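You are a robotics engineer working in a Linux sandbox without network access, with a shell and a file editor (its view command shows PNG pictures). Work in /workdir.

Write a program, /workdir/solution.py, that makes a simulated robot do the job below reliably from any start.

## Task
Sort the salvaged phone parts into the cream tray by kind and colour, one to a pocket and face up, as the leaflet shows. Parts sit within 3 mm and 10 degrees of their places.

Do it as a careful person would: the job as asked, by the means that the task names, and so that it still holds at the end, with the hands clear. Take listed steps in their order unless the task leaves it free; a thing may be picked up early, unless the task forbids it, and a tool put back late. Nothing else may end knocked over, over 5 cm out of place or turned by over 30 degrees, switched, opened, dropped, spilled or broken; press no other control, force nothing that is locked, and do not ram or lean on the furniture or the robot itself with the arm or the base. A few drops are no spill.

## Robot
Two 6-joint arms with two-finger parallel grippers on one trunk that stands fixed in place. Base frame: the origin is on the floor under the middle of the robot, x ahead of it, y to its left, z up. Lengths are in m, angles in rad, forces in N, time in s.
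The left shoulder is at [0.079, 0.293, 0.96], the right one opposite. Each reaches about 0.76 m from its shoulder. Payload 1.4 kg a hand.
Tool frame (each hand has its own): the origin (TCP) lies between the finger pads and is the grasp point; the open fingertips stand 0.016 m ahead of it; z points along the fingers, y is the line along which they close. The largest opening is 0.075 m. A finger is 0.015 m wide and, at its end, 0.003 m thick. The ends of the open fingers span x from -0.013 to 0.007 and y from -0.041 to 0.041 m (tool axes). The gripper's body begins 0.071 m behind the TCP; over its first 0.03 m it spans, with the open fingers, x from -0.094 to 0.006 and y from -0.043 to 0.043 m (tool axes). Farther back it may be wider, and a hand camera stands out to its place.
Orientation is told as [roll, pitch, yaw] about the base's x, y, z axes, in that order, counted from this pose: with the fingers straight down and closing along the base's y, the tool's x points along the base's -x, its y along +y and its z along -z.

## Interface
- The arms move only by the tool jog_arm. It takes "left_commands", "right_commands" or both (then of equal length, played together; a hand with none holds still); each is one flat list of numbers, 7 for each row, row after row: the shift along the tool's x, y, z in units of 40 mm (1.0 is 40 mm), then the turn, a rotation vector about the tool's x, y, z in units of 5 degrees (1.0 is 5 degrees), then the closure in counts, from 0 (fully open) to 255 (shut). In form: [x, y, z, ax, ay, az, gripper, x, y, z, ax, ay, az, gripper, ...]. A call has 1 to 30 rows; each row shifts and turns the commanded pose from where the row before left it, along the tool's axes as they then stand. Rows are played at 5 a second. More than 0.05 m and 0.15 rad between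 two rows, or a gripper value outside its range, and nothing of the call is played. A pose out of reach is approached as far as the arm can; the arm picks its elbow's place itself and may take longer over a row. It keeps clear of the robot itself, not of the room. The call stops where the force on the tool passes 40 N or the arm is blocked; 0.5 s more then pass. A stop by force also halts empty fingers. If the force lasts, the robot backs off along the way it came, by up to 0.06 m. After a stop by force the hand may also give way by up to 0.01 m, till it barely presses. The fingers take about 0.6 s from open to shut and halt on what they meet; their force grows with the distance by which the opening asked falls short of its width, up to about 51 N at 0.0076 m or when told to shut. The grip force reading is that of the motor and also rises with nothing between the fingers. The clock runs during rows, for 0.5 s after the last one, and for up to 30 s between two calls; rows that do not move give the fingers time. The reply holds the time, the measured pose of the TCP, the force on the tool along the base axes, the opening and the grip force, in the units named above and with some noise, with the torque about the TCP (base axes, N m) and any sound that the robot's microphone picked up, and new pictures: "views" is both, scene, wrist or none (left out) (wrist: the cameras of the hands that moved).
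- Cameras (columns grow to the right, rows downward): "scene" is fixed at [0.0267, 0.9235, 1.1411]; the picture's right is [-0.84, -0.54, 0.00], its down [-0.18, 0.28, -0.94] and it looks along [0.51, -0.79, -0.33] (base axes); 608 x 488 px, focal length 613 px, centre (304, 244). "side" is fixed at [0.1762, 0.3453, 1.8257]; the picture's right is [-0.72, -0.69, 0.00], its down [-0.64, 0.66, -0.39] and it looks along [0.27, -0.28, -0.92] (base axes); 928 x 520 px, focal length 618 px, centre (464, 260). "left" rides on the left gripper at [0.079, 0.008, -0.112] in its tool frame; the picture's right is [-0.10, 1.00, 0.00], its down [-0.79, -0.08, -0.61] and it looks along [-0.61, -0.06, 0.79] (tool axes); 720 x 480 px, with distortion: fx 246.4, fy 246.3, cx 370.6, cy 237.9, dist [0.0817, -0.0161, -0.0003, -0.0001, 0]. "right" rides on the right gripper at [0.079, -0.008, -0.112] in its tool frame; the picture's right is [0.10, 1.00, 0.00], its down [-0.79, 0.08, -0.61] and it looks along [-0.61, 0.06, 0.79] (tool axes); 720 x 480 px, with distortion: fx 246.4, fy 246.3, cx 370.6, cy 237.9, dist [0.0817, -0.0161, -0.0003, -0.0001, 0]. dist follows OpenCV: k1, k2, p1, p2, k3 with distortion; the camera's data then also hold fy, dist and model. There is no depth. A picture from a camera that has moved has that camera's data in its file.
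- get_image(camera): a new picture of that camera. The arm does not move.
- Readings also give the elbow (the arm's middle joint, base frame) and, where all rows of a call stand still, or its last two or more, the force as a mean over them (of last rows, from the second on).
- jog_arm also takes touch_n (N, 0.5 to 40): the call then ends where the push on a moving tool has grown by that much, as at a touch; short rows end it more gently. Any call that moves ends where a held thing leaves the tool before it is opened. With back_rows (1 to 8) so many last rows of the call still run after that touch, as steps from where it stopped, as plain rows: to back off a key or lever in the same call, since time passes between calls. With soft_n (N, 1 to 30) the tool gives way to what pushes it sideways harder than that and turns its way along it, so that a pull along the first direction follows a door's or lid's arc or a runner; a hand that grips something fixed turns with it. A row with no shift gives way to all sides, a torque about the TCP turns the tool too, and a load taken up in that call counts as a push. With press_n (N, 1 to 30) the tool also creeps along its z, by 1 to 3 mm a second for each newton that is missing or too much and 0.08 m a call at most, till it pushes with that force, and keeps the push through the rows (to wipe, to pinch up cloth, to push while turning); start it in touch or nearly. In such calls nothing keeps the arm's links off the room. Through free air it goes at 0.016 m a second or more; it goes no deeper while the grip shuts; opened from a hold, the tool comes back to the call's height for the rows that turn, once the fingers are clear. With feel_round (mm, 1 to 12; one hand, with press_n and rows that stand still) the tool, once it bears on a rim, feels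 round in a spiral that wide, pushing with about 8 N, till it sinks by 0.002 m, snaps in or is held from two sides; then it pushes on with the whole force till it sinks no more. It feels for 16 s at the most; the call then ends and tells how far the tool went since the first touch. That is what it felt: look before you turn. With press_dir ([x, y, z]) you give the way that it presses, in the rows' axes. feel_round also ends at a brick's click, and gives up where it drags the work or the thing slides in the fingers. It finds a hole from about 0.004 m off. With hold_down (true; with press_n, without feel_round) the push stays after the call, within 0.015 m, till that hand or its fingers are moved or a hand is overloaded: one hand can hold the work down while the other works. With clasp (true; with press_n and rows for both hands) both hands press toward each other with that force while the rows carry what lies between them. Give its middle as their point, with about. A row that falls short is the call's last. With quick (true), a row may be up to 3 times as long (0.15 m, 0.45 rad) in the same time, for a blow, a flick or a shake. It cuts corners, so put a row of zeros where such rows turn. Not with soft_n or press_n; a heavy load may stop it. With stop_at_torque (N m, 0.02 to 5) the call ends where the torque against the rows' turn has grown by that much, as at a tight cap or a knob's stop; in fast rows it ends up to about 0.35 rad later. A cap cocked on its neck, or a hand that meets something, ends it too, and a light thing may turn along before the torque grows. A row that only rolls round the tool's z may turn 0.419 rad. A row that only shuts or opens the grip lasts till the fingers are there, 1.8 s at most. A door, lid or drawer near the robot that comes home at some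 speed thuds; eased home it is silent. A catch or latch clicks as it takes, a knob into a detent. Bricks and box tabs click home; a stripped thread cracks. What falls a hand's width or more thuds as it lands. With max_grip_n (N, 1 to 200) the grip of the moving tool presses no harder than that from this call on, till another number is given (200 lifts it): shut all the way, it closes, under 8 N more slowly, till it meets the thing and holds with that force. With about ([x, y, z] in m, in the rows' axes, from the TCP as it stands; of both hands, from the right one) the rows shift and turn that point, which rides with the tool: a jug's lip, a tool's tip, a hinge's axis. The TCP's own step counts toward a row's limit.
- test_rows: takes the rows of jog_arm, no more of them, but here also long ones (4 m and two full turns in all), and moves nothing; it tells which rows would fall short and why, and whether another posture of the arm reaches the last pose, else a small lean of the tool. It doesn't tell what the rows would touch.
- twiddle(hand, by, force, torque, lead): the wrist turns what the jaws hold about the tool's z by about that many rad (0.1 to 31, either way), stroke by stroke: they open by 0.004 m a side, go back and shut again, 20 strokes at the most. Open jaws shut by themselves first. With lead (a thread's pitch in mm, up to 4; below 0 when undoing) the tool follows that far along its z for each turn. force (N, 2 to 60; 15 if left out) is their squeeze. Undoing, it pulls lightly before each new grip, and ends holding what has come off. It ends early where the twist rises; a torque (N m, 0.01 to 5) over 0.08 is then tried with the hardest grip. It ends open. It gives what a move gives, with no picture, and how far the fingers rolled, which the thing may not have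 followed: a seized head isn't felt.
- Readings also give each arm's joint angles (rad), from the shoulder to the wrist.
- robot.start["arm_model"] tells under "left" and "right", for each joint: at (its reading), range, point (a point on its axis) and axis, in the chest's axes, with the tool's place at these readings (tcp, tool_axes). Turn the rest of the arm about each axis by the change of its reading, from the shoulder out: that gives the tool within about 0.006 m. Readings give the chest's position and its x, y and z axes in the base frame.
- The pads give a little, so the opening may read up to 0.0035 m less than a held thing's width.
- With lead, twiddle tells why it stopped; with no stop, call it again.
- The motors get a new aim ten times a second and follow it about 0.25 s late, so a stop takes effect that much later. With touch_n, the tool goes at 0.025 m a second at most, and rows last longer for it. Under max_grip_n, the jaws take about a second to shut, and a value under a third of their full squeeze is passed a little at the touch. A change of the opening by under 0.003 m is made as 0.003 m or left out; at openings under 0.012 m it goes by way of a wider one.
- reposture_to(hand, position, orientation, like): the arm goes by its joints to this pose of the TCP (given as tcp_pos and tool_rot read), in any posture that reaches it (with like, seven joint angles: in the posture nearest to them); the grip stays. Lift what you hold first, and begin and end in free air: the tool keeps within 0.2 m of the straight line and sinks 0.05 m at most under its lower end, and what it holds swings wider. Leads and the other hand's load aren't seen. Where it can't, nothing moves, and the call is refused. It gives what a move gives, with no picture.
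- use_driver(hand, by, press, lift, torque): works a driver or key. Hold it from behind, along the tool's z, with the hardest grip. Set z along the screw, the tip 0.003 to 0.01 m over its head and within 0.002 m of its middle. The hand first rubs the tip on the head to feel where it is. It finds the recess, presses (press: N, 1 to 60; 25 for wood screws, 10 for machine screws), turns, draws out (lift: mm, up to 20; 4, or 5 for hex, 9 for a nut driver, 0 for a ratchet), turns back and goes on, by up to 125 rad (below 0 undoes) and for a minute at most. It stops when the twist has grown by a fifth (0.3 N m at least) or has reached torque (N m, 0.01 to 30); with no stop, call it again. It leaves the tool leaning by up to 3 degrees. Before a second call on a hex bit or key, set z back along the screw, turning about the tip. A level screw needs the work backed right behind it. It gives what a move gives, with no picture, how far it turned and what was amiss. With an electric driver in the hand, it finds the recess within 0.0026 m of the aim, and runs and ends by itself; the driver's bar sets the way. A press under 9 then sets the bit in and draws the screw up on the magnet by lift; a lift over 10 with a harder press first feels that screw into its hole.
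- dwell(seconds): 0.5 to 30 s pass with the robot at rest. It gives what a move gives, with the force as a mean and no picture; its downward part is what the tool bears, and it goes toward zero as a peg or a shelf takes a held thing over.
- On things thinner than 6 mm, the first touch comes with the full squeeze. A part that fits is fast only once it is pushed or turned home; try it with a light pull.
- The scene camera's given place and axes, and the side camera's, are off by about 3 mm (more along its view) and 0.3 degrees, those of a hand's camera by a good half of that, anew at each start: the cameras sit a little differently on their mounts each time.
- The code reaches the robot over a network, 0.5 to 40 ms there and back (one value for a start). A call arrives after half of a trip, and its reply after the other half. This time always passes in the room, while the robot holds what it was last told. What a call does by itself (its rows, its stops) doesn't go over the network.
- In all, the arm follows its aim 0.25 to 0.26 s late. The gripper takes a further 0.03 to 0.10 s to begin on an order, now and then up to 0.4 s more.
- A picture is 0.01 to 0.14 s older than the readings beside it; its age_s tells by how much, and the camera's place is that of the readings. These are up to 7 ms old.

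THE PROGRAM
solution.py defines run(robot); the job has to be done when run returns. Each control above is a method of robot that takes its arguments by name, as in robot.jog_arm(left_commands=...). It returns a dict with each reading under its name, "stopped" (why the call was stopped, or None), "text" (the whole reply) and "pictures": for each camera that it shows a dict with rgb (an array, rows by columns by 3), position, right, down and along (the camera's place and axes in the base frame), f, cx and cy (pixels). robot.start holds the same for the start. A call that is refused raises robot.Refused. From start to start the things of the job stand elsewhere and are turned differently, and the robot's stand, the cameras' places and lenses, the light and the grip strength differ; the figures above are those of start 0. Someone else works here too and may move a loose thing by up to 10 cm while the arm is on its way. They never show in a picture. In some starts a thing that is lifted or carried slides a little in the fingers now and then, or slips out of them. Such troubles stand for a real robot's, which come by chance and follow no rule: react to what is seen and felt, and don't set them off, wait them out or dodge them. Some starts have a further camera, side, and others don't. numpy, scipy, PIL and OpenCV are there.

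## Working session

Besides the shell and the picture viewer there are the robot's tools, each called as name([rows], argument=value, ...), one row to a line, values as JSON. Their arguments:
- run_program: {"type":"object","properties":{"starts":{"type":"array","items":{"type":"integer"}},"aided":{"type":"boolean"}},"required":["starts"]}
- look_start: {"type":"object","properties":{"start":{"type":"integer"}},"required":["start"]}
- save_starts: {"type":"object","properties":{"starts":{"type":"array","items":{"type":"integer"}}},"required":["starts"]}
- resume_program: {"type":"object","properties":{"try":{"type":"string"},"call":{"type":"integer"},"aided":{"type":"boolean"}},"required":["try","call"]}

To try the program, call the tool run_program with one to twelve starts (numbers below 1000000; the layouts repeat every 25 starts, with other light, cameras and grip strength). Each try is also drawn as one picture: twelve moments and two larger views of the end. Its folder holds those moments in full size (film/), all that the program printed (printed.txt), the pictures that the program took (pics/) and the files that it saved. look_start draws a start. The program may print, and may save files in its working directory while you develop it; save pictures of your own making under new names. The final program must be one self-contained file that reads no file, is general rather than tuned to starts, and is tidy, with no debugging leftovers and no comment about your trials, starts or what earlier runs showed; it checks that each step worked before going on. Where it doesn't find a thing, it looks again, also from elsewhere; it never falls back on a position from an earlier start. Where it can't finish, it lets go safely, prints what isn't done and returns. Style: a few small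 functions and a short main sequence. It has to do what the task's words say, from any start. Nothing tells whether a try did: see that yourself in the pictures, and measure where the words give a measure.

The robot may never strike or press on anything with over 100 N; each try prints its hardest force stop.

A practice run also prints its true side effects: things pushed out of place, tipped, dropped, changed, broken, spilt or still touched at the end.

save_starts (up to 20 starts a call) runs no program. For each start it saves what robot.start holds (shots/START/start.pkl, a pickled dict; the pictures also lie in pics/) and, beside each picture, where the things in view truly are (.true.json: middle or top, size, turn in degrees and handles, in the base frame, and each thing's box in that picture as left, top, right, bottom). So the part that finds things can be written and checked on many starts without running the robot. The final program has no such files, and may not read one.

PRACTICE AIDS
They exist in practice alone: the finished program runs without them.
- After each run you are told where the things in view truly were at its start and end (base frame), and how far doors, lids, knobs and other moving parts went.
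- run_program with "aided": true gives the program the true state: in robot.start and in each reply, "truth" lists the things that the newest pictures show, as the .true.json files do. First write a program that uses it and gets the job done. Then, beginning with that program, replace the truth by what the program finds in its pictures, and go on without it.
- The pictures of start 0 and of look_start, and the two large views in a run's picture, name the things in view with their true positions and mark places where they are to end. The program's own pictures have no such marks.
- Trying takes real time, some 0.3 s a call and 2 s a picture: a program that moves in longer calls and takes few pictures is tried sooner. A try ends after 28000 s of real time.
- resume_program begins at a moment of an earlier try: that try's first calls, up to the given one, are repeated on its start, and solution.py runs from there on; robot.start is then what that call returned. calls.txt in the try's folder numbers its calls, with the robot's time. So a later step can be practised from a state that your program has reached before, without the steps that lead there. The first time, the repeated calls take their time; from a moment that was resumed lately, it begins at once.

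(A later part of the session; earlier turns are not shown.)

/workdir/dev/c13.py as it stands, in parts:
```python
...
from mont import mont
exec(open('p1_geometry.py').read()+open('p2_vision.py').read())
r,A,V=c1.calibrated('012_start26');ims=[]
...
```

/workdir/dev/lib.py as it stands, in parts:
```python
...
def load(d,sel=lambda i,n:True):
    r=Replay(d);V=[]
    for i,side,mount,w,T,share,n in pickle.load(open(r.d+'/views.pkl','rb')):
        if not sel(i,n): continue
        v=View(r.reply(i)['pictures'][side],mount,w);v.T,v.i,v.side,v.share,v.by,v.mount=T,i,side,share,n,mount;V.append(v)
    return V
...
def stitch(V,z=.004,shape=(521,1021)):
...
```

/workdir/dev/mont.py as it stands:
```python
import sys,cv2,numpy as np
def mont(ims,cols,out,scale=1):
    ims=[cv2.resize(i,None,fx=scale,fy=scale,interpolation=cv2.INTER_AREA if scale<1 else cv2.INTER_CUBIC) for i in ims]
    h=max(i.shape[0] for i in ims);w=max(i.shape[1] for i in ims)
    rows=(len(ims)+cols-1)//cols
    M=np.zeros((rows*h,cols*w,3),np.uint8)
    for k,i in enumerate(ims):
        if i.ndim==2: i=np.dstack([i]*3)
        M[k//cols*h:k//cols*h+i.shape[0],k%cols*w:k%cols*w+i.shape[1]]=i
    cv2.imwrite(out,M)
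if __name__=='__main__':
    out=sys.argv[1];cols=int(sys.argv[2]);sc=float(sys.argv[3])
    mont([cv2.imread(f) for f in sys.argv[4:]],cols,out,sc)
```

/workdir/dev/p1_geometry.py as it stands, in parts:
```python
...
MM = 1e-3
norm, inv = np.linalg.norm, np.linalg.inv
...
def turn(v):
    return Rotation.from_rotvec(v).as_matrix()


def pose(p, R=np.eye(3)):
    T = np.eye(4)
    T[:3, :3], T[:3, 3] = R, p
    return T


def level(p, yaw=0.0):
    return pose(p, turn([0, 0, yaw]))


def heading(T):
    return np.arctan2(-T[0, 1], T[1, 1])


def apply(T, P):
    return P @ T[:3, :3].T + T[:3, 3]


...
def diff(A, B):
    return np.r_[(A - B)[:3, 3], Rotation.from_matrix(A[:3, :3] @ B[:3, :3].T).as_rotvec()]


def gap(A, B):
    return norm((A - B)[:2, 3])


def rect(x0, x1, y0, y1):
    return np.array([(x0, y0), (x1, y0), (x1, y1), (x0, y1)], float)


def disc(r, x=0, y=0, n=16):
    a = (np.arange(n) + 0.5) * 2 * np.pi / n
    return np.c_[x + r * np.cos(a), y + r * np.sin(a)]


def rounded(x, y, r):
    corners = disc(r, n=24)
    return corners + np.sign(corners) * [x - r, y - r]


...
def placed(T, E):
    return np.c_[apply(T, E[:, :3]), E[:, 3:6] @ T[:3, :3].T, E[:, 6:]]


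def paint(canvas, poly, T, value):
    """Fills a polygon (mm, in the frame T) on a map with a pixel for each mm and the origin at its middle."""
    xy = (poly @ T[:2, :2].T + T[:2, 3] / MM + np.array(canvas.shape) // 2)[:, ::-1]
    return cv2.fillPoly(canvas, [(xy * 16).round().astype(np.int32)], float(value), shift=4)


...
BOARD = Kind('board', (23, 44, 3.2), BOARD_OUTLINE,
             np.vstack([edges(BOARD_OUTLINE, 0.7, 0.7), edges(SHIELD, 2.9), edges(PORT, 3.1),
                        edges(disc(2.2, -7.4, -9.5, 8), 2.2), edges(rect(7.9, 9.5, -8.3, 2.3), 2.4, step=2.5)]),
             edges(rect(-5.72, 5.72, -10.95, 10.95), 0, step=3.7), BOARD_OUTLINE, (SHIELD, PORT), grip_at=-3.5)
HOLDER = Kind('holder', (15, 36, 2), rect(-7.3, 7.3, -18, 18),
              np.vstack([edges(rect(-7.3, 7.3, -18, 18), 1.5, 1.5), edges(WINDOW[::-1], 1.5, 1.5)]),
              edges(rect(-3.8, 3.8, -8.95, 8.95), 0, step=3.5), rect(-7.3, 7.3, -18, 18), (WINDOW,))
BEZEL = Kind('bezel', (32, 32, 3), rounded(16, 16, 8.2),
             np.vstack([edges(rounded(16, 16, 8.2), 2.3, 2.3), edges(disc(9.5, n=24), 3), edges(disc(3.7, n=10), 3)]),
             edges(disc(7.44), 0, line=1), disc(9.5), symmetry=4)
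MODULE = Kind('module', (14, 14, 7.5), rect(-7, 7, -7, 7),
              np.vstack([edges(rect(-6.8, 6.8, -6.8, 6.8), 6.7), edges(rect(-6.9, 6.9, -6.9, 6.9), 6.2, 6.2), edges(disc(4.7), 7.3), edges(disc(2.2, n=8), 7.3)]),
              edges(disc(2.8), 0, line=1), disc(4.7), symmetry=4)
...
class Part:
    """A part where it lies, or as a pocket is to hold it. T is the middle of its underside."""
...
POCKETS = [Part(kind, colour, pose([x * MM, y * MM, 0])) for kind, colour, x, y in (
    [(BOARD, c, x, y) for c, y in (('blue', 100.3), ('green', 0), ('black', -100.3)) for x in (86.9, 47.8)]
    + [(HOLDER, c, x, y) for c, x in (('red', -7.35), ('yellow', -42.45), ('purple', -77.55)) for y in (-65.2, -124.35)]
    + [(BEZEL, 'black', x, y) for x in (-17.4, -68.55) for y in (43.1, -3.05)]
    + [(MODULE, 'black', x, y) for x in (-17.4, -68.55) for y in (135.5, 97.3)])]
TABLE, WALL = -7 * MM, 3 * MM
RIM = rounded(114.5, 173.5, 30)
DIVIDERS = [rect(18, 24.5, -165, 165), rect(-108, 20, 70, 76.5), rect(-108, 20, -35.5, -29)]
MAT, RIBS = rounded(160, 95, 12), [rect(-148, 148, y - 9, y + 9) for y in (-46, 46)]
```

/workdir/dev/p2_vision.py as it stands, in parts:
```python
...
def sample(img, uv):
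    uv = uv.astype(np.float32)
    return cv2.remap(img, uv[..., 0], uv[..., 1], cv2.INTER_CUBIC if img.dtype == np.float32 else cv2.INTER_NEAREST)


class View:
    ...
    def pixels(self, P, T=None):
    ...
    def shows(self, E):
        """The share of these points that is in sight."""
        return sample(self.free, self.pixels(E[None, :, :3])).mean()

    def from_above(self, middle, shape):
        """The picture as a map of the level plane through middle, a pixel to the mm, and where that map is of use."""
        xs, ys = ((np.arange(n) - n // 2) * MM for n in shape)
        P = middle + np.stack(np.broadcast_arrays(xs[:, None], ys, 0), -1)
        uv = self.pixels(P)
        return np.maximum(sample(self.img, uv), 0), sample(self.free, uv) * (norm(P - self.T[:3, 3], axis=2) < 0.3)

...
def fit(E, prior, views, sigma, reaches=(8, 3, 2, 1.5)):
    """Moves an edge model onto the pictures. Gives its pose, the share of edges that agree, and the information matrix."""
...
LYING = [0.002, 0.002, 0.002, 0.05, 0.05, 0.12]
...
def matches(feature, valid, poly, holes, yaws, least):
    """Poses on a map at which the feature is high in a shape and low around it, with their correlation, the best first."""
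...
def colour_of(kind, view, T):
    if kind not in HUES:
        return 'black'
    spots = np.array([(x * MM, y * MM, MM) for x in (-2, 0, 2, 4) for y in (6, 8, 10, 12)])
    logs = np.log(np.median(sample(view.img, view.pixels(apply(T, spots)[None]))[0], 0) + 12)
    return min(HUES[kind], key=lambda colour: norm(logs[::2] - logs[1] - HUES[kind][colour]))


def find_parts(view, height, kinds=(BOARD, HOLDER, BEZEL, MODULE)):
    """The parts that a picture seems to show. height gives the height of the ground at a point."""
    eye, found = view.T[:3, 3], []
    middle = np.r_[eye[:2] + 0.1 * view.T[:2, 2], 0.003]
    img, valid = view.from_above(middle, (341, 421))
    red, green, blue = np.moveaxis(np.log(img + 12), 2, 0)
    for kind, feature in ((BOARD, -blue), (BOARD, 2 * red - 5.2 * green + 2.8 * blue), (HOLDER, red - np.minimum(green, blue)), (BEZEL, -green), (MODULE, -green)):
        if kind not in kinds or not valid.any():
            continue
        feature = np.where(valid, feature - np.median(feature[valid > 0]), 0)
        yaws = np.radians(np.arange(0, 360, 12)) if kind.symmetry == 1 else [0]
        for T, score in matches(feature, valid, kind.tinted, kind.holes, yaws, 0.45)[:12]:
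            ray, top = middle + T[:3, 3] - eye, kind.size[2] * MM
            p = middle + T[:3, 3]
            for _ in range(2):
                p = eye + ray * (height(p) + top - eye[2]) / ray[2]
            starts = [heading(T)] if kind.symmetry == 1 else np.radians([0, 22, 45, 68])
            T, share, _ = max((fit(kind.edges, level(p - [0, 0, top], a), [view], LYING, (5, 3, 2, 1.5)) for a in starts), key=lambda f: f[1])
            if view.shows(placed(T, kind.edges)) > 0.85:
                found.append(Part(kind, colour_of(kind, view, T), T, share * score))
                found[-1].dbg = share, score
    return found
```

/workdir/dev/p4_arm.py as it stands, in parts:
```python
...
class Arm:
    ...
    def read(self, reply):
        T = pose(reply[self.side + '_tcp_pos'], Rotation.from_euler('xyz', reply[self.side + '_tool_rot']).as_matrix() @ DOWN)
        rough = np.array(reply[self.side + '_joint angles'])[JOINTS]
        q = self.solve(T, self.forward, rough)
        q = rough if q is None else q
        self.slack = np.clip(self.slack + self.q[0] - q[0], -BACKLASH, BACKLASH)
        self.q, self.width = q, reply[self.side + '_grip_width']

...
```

View /workdir/dev/m1.png

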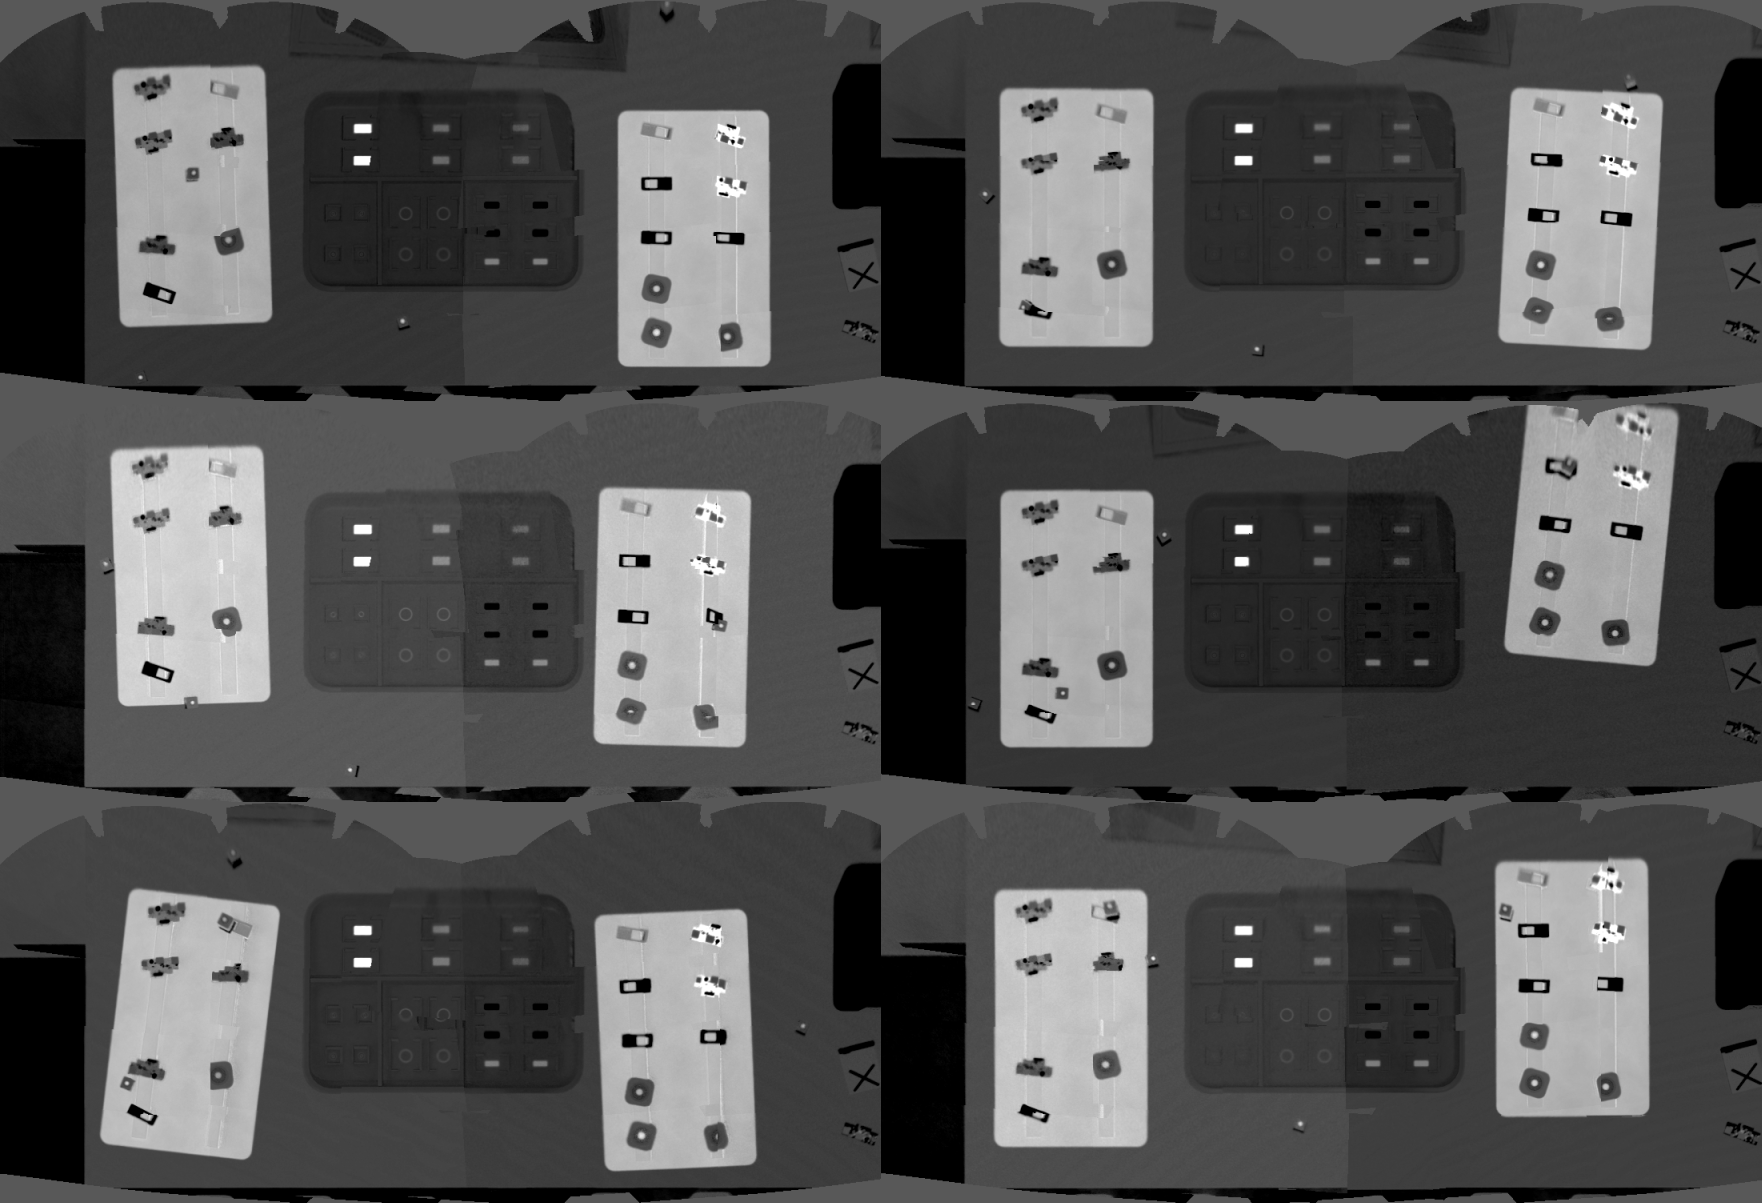

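```bash
cd /workdir/dev; python - <<'E'
s=open('p2_vision.py').read()
a=s.index("def find_parts(")
s=s[:a]+'''def locate(kind, T, view, spread=0.002):
    """A part's pose near T and the share of its edges that agree. It is taken to lie level unless a tilt fits much better."""
    top, reaches = np.array([0, 0, kind.size[2] * MM]), (max(5, spread * 3000), 5, 3, 2, 1.5)
    flat = fit(kind.edges, level(T[:3, 3], heading(T)), [view], [spread, spread, 0.0015, 0.02, 0.02, 0.12], reaches)
    tilted = flat
    if flat[1] < 0.7:
        tilts = [(0, 0)] + [*disc(0.25, n=6), *disc(0.55, n=10)]
        starts = [pose(apply(S, top), turn([*t, 0]) @ level(top, heading(S))[:3, :3]) @ pose(-top) for S in (T, flat[0]) for t in tilts]
        tilted = max((fit(kind.edges, S, [view], [spread, spread, 0.003, 0.12, 0.12, 0.15], reaches) for S in [T] + starts), key=lambda f: f[1])
    return (tilted if tilted[1] > flat[1] + 0.1 else flat)[:2]


def find_parts(view, height, kinds=(BOARD, HOLDER, BEZEL, MODULE)):
    """The parts that a picture seems to show. height gives the height of the ground at a point."""
    eye, found = view.T[:3, 3], []
    middle = np.r_[eye[:2] + 0.1 * view.T[:2, 2], 0.003]
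    img, valid = view.from_above(middle, (341, 421))
    red, green, blue = np.moveaxis(np.log(img + 12), 2, 0)
    features = ((BOARD, -blue), (BOARD, 2 * red - 5.2 * green + 2.8 * blue), (HOLDER, red - np.minimum(green, blue)), (BEZEL, -green), (MODULE, -green))
    for kind, feature in features:
        if kind not in kinds or not valid.any():
            continue
        feature = np.where(valid, feature - np.median(feature[valid > 0]), 0)
        yaws = np.radians(np.arange(0, 360, 12)) if kind.symmetry == 1 else [0]
        for T, score in matches(feature, valid, kind.tinted, kind.holes, yaws, 0.4)[:16]:
            ray, top = middle + T[:3, 3] - eye, kind.size[2] * MM
            p = middle + T[:3, 3]
            for _ in range(2):
                p = eye + ray * (height(p) + top - eye[2]) / ray[2]
            starts = heading(T) + np.radians([0, 180] if kind.symmetry == 1 else [0, 22, 45, 68])
            T, share, _ = max((fit(kind.edges, level(p - [0, 0, top], a), [view], LYING, (5, 3, 2, 1.5)) for a in starts), key=lambda f: f[1])
            if share > 0.25 and view.shows(placed(T, kind.edges)) > 0.85:
                found.append(Part(kind, colour_of(kind, view, T), T, share))
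                found[-1].dbg = share, score, view
    return found


def find_mat(views):
    """The pose of the blue mat in these pictures, or None."""
    total, count = np.zeros(MAP), np.zeros(MAP)
    for view in views:
        img, valid = view.from_above([0, 0, MAT_TOP], MAP)
        total, count = total + valid * np.log((img[..., 2] + 12) / (img[..., 0] + 12)), count + valid
    blueness = total / np.maximum(count, 1)
    blue = (blueness > np.percentile(blueness[count > 0], 35) + 0.3) & (count > 0)
    for outline in cv2.findContours(cv2.morphologyEx(blue.T.astype(np.uint8), cv2.MORPH_OPEN, np.ones((9, 9))), cv2.RETR_EXTERNAL, cv2.CHAIN_APPROX_SIMPLE)[0]:
        a, b, c, _ = sorted((cv2.boxPoints(cv2.minAreaRect(outline)) - np.array(MAP) // 2) * MM, key=lambda p: p[0])
        if abs(norm(a - b) - 0.19) < 0.012 and norm(c - a) > 0.22:
            yaw = np.arctan((a - b)[0] / (b - a)[1])
            return level([*(a + b) / 2, 0], yaw) @ pose([0.16, 0, 0])
'''
open('p2_vision.py','w').write(s)
s=open('p1_geometry.py').read()
s=s.replace("TABLE, WALL = -7 * MM, 3 * MM\n","TABLE, MAT_TOP, RIB_TOP, WALL = -7 * MM, -4 * MM, 3 * MM, 3 * MM\nMAP = (641, 1201)\n")
s=s.replace("RIM = rounded(114.5, 173.5, 30)","RIM, FLOOR = rounded(114.5, 173.5, 30), rounded(102, 160, 18)")
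s=s.replace("rect(-148, 148, y - 9, y + 9)","rect(-148, 156, y - 9, y + 9)")
open('p1_geometry.py','w').write(s)
E
cat > p5_scene.py <<'E'


# ---------------------------------------------------------------- what is known of the table

class Scene:
    def __init__(self):
        self.parts, self.mats = [], {}
        self.draw_ground()

    def draw_ground(self):
        self.ground, here = np.full(MAP, TABLE, np.float32), np.eye(4)
        layers = [(poly, T, z) for T in self.mats.values() for poly, z in ((MAT, MAT_TOP), (RIBS[0], RIB_TOP), (RIBS[1], RIB_TOP))]
        layers += [(RIM, here, 0.01), (FLOOR, here, 0)] + [(poly, here, 0.008) for poly in DIVIDERS]
        for pocket in POCKETS:
            x, y = np.array(pocket.kind.size[:2]) / 2
            layers += [(rect(-x - 3, x + 3, -y - 3, y + 3), pocket.T, WALL), (rect(-x - 1, x + 1, -y - 1, y + 1), pocket.T, 0)]
        for poly, T, z in layers:
            paint(self.ground, poly, T, z)

    def height(self, p):
        return self.ground[cells(p)]
E
cat >> p1_geometry.py <<'E'
E
python - <<'E'
s=open('/workdir/dev/p1_geometry.py').read()
s=s.replace('''def paint(canvas''','''def cells(P):
    """The index of points in a map of the whole table."""
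    return tuple(np.clip(np.rint(P[..., :2] / MM).astype(int) + np.array(MAP) // 2, 0, np.array(MAP) - 1).T)


def paint(canvas''')
open('/workdir/dev/p1_geometry.py','w').write(s)
E
cat > d7.py <<'E'
from lib import *
S=[int(a) for a in sys.argv[1:]];res={}
for s in S:
    V=load('015_start%d'%s);sc=Scene();t=time.time()
    for side in('left','right'):
        T=find_mat([v for v in V if v.side==side][1:]);sc.mats[side]=T;print(s,side,diff(T,np.eye(4))*1e3)
    sc.draw_ground();print(time.time()-t)
    F=[]
    for v in V:
        if v.T[2,3]<.25: F+=[(p.kind.name,p.colour,p.T,*p.dbg[:2],v.i) for p in find_parts(v,sc.height)]
    print(time.time()-t,len(F));pickle.dump((sc.mats,F),open(f'det{s}.pkl','wb'))
    im=stitch(V,.003,MAP);g=sc.ground[::-1,::-1];e=cv2.morphologyEx(g,cv2.MORPH_GRADIENT,np.ones((2,2)))>0;im[e]=(0,0,255);cv2.imwrite(f'g{s}.png',im[70:-70,80:-80])
E
export OMP_NUM_THREADS=1 OPENBLAS_NUM_THREADS=1; (python d7.py 29 35 39 > o1.txt &  python d7.py 43 45 47 > o2.txt; wait); cat o1.txt o2.txt; rm -f m1.png; python mont.py m1.png 1 1.5 g43.png g45.png
```

```text
29 left [  4.3 310.    0.    0.    0.   32.4]
29 right [ -47. -317.    0.    0.    0.    0.]
2.927900552749634
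38.74848246574402 535
35 left [-23.3 305.9   0.    0.    0.   -4.2]
35 right [ -22.6 -324.1    0.     0.     0.   -53.8]
2.4788007736206055
34.507943868637085 530
39 left [ 30.7 312.2   0.    0.    0.   32.2]
39 right [ -20.3 -289.1    0.     0.     0.   -23.4]
2.3850388526916504
36.52143168449402 510
43 left [-22. 306.   0.   0.   0.   0.]
43 right [  86.  -337.4    0.     0.     0.   -95.8]
2.76047682762146
37.71389579772949 490
45 left [ -28.3  313.1    0.     0.     0.  -116.2]
45 right [ -47.6 -293.7    0.     0.     0.    41.6]
2.4690189361572266
35.285903215408325 473
47 left [-21. 313.   0.   0.   0.   0.]
47 right [  18.  -313.1    0.     0.     0.     5. ]
2.409510612487793
36.53179621696472 522
```

View /workdir/dev/m1.png

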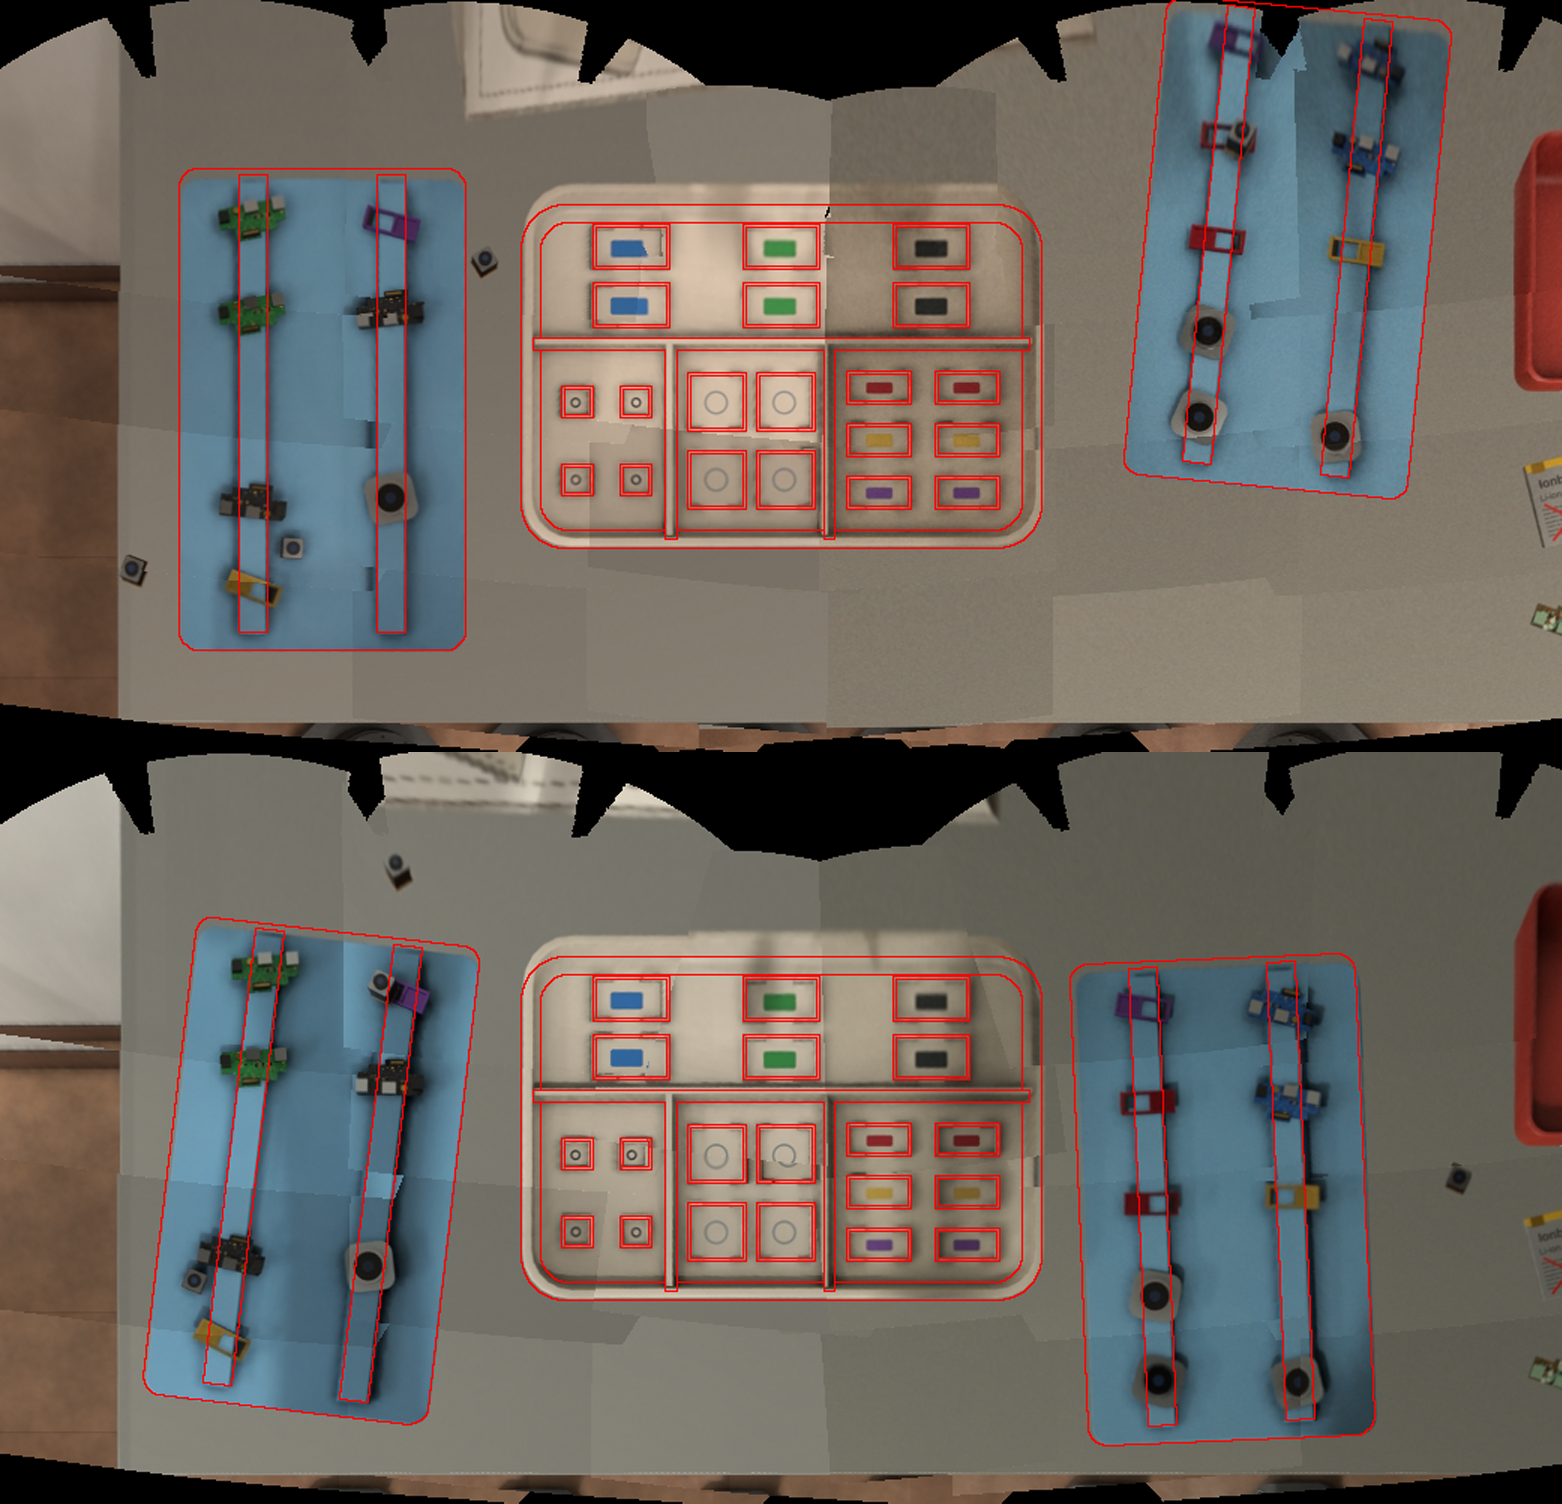

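```bash
cd /workdir/dev; cat > d8.py <<'E'
from lib import *
for s in (29,35,39,43,45,47):
    mats,F=pickle.load(open(f'det{s}.pkl','rb'));print('==',s)
    for k,n in(('board',6),('holder',6),('bezel',4),('module',4)):
        C=[]
        for f in sorted([f for f in F if f[0]==k],key=lambda f:-f[3]*f[4]):
            for c in C:
                if gap(c[0][2],f[2])<.012:
                    if f[5] not in [g[5] for g in c]: c.append(f)
                    break
            else: C.append([f])
        C.sort(key=lambda c:-sum(f[3]*f[4] for f in c[:2]))
        print(k,' '.join(('| ' if j==n else '')+'%s(%d,%d)%d/%d,%d/%d'%(c[0][1][:3] if n==6 else '',*c[0][2][:2,3]*1e3,c[0][3]*100,c[0][4]*100,*(np.array(c[1][3:5])*100 if len(c)>1 else(0,0))) for j,c in list(enumerate(C))[n-2:n+(2 if k!='module' else 3)]))
E
python d8.py
```

```text
== 29
board blu(12,-362)74/63,71/58 blu(76,-362)71/63,75/50 | bla(75,-274)42/52,40/46 bla(15,-266)36/56,34/51
holder pur(79,-270)86/79,84/71 pur(128,267)80/75,79/71 | pur(-46,-256)40/68,39/67 pur(133,244)43/61,41/62
bezel (-53,261)87/90,78/89 (-167,-270)81/89,80/90 | (-64,-610)37/82,47/53 (44,-94)38/59,38/58
module (-118,340)50/71,46/68 (-221,374)90/74,0/0 | (67,377)44/77,38/73 (131,377)36/79,38/72 (69,-377)38/71,34/75
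== 35
board gre(103,352)65/72,58/72 gre(39,352)62/75,57/71 | bla(43,-277)37/53,37/51 bla(-26,-280)41/52,31/50
holder pur(100,259)68/75,71/70 pur(50,-308)50/65,36/66 | pur(-13,-259)40/67,37/68 pur(119,-259)47/60,39/54
bezel (-149,-363)83/90,82/90 (-82,259)80/89,63/89 | (113,-271)32/74,34/68 (46,-298)30/75,29/76
module (141,-387)49/68,46/67 (105,-295)49/63,52/57 | (46,-358)44/74,37/75 (92,-392)41/72,39/75 (-19,-288)55/54,51/57
== 39
board blu(39,-337)70/65,66/60 blu(103,-338)68/58,70/54 | bla(-25,-247)38/52,37/44 bla(46,-239)35/51,34/50
holder pur(154,269)78/71,83/67 yel(-19,-336)63/67,49/68 | red(-15,-216)44/68,36/68 pur(160,247)46/60,42/60
bezel (-138,-239)76/89,75/87 (-82,-240)74/87,74/87 | (-63,-610)32/82,44/57 (-18,-235)29/77,26/74
module (94,378)43/80,43/77 (-92,342)51/70,46/66 | (157,379)42/78,45/71 (-211,110)90/64,0/0 (46,-233)45/60,46/56
== 43
board blu(142,-389)68/60,65/62 blu(207,-396)71/62,38/51 | bla(152,-293)44/49,43/48 bla(85,-294)42/48,37/47
holder pur(83,-409)44/65,40/63 red(97,-266)39/68,36/70 | pur(101,237)40/62,35/61 pur(96,-279)37/68,28/65
bezel (29,-284)83/88,77/87 (-41,-371)78/88,74/90 | (91,-277)28/77,29/72 (159,-307)36/55,33/55
module (79,199)62/66,81/50 (154,-375)46/72,42/73 | (42,370)44/72,38/77 (105,370)42/74,36/78 (156,-287)50/55,49/56
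== 45
board blu(79,-335)60/68,63/57 blu(15,-337)61/57,65/52 | bla(-54,-249)35/51,35/48 bla(89,255)36/50,32/50
holder pur(78,-241)66/74,71/63 pur(88,252)63/62,64/61 | pur(-49,-222)38/68,38/67 pur(86,237)44/58,39/60
bezel (-169,-251)65/88,63/87 (-170,-344)59/89,52/89 | (-62,-610)34/74,27/81 (44,-104)38/59,34/58
module (91,261)66/63,59/66 (181,257)61/66,62/61 | (106,362)46/76,41/78 (43,367)43/73,40/77 (-49,-261)41/62,35/71
== 47
board gre(104,359)57/70,52/71 gre(41,359)54/74,53/69 | bla(141,-270)43/51,39/51 bla(82,-262)38/53,39/49
holder pur(145,-265)77/70,79/65 pur(102,267)56/62,57/59 | pur(90,-292)45/66,43/66 pur(92,-278)43/64,43/65
bezel (-45,-266)83/87,80/89 (-80,266)73/89,48/88 | (-62,-613)35/83,45/54 (86,-282)34/76,28/75
module (113,250)46/73,45/70 (90,-343)44/74,37/76 | (12,-277)50/60,52/57 (136,-373)45/67,39/70 (77,-96)42/70,42/67
```

```bash
cd /workdir/dev; cat > d9.py <<'E'
from lib import *
def find_modules(view,height):
    eye, found = view.T[:3, 3], [];kind=MODULE
    middle = np.r_[eye[:2] + 0.1 * view.T[:2, 2], 0.003]
    img, valid = view.from_above(middle, (341, 421))
    red, green, blue = np.moveaxis(np.log(img + 12), 2, 0)
    feature=3*(blue-(red+green)/2)
    feature = np.where(valid, feature - np.median(feature[valid > 0]), 0)
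    for T, score in matches(feature, valid, disc(1.9), (), [0], 0.5)[:24]:
        ray, top = middle + T[:3, 3] - eye, kind.size[2] * MM
        p = middle + T[:3, 3]
        for _ in range(2):
            p = eye + ray * (height(p) + top - eye[2]) / ray[2]
        T, share, _ = max((fit(kind.edges, level(p - [0, 0, top], a), [view], LYING, (5, 3, 2, 1.5)) for a in np.radians([0, 22, 45, 68])), key=lambda f: f[1])
        if share>.25 and view.shows(placed(T, kind.edges)) > 0.85:
            lens,ring,top=(np.log(np.median(sample(view.img,view.pixels(apply(T,np.c_[q,[7.2]*len(q)]*MM))[None])[0],0)+12) for q in (disc(1),disc(3.5),rect(-5,5,-5,5)))
            found.append((T,share,score,view.i,(lens-ring)@[-.5,-.5,1],(top-ring).mean()))
    return found
for s in map(int,sys.argv[1:]):
    V=load('015_start%d'%s);sc=Scene();sc.mats=pickle.load(open(f'det{s}.pkl','rb'))[0];sc.draw_ground()
    F=[f for v in V if v.T[2,3]<.25 for f in find_modules(v,sc.height)];C=[]
    for f in sorted(F,key=lambda f:-f[1]*f[2]):
        for c in C:
            if gap(c[0][0],f[0])<.012: c.append(f);break
        else: C.append([f])
    print(s)
    for c in C[:8]: print('  ',(c[0][0][:3,3]*1e3).round(),' ; '.join('%d %d %d %d'%tuple(100*f[i] for i in(1,2,4,5)) for f in c[:3]))
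E
export OMP_NUM_THREADS=1 OPENBLAS_NUM_THREADS=1; (python d9.py 29 35 39 > o1.txt &  python d9.py 43 45 47 > o2.txt; wait); cat o1.txt o2.txt
```

```text
29
   [-221.  374.   -5.] 91 85 47 76
   [-153.   47.   -7.] 89 84 41 53 ; 78 84 40 77 ; 68 81 35 77
   [ 31. 310.  -4.] 81 83 35 82 ; 77 76 39 88 ; 71 67 25 75
   [ 238. -283.   -7.] 66 60 13 56
   [ -63. -605.   -6.] 33 65 12 -3 ; 31 57 16 -33
   [  17. -374.   -6.] 39 52 -10 5 ; 32 53 4 11
   [-112. -272.    5.] 32 64 6 21 ; 31 65 13 -4 ; 30 65 3 28
   [-175. -361.    4.] 31 65 21 -17 ; 25 66 21 -21
35
   [-186.   80.   -8.] 85 86 41 61 ; 71 86 38 76 ; 55 79 38 74
   [  6. 419.  -6.] 74 84 40 81 ; 51 52 8 45
   [ 146. -386.   -8.] 65 68 19 91 ; 67 55 13 87 ; 64 54 7 66
   [  45. -359.   -3.] 44 50 -22 24 ; 28 51 -5 19
   [ -86. -270.    6.] 32 66 12 17 ; 34 61 9 14 ; 33 60 8 0
   [-141. -273.    5.] 29 68 10 33 ; 29 67 8 35 ; 28 62 20 -19
   [  41. -384.   -5.] 38 51 8 7 ; 29 54 7 8
   [-149. -360.    5.] 26 66 16 0 ; 25 67 18 -17
39
   [-211.  111.   -6.] 90 85 49 66 ; 74 75 40 97
   [ 44. 417.  -6.] 80 80 30 93
   [-126.  313.   -3.] 82 76 25 87 ; 80 75 28 89 ; 60 78 46 90
   [ -31. -354.   -3.] 59 83 45 75 ; 53 78 28 67
   [ -84. -238.    5.] 30 68 16 10 ; 30 60 10 13 ; 28 65 6 9
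   [ -20. -334.    3.] 37 54 30 21 ; 27 53 74 52
   [-27. 267.   4.] 30 65 13 17 ; 27 67 16 -1
   [ -63. -608.   -5.] 31 63 16 -3 ; 28 56 22 -21
43
   [ 81. 197.  -7.] 81 84 39 87 ; 68 80 32 89 ; 65 77 26 80
   [-127.  434.   -8.] 85 80 31 84
   [-114.  326.   -5.] 80 75 30 85 ; 73 79 28 71 ; 63 83 45 78
   [ 163. -307.   -3.] 69 57 30 92 ; 54 50 21 87
   [ 190. -397.    6.] 41 51 -10 -36
   [  27. -285.    5.] 33 62 10 2 ; 30 64 10 6 ; 35 54 7 11
   [ -44. -372.    5.] 34 59 11 31 ; 27 66 15 -2 ; 25 66 21 -3
   [ -28. -275.    4.] 29 66 12 32 ; 32 60 7 13 ; 31 58 7 17
45
   [-102.  391.   -4.] 80 84 46 74 ; 84 74 25 85 ; 61 62 25 90
   [ -32. -453.   -8.] 70 80 31 71 ; 54 81 33 82 ; 46 60 13 63
   [ 96. 266.  -2.] 59 73 29 97 ; 58 71 36 93 ; 66 58 26 87
   [183. 257.  -7.] 59 68 18 81 ; 61 61 15 83 ; 61 58 13 73
   [ -85. -126.   -2.] 31 56 0 13 ; 30 55 2 26 ; 27 57 1 12
   [-114. -249.    4.] 26 65 13 8 ; 25 65 12 25 ; 26 61 14 17
   [ 73. 240.  -6.] 28 57 -3 18 ; 25 55 -1 26
   [ -64. -608.   -6.] 28 57 14 -8 ; 25 55 17 -18
47
   [-153.   26.   -8.] 79 81 33 48 ; 73 82 35 80 ; 53 79 29 64
   [ 109. -232.   -4.] 69 75 35 93 ; 61 69 26 93 ; 74 53 18 90
   [ 52. 211.  -6.] 50 77 30 79 ; 51 74 23 66 ; 44 78 24 63
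   [107. 259.   3.] 44 71 30 81 ; 46 66 25 80 ; 47 50 10 48
   [ -63. -606.   -6.] 33 69 13 13 ; 29 56 29 24
   [-103. -269.    5.] 35 64 6 34 ; 33 66 4 26 ; 28 66 14 -2
   [ 127. -363.    5.] 41 54 -25 34 ; 42 51 3 -17
   [  84. -370.   -5.] 42 51 4 13 ; 39 51 9 3 ; 33 51 5 13
```

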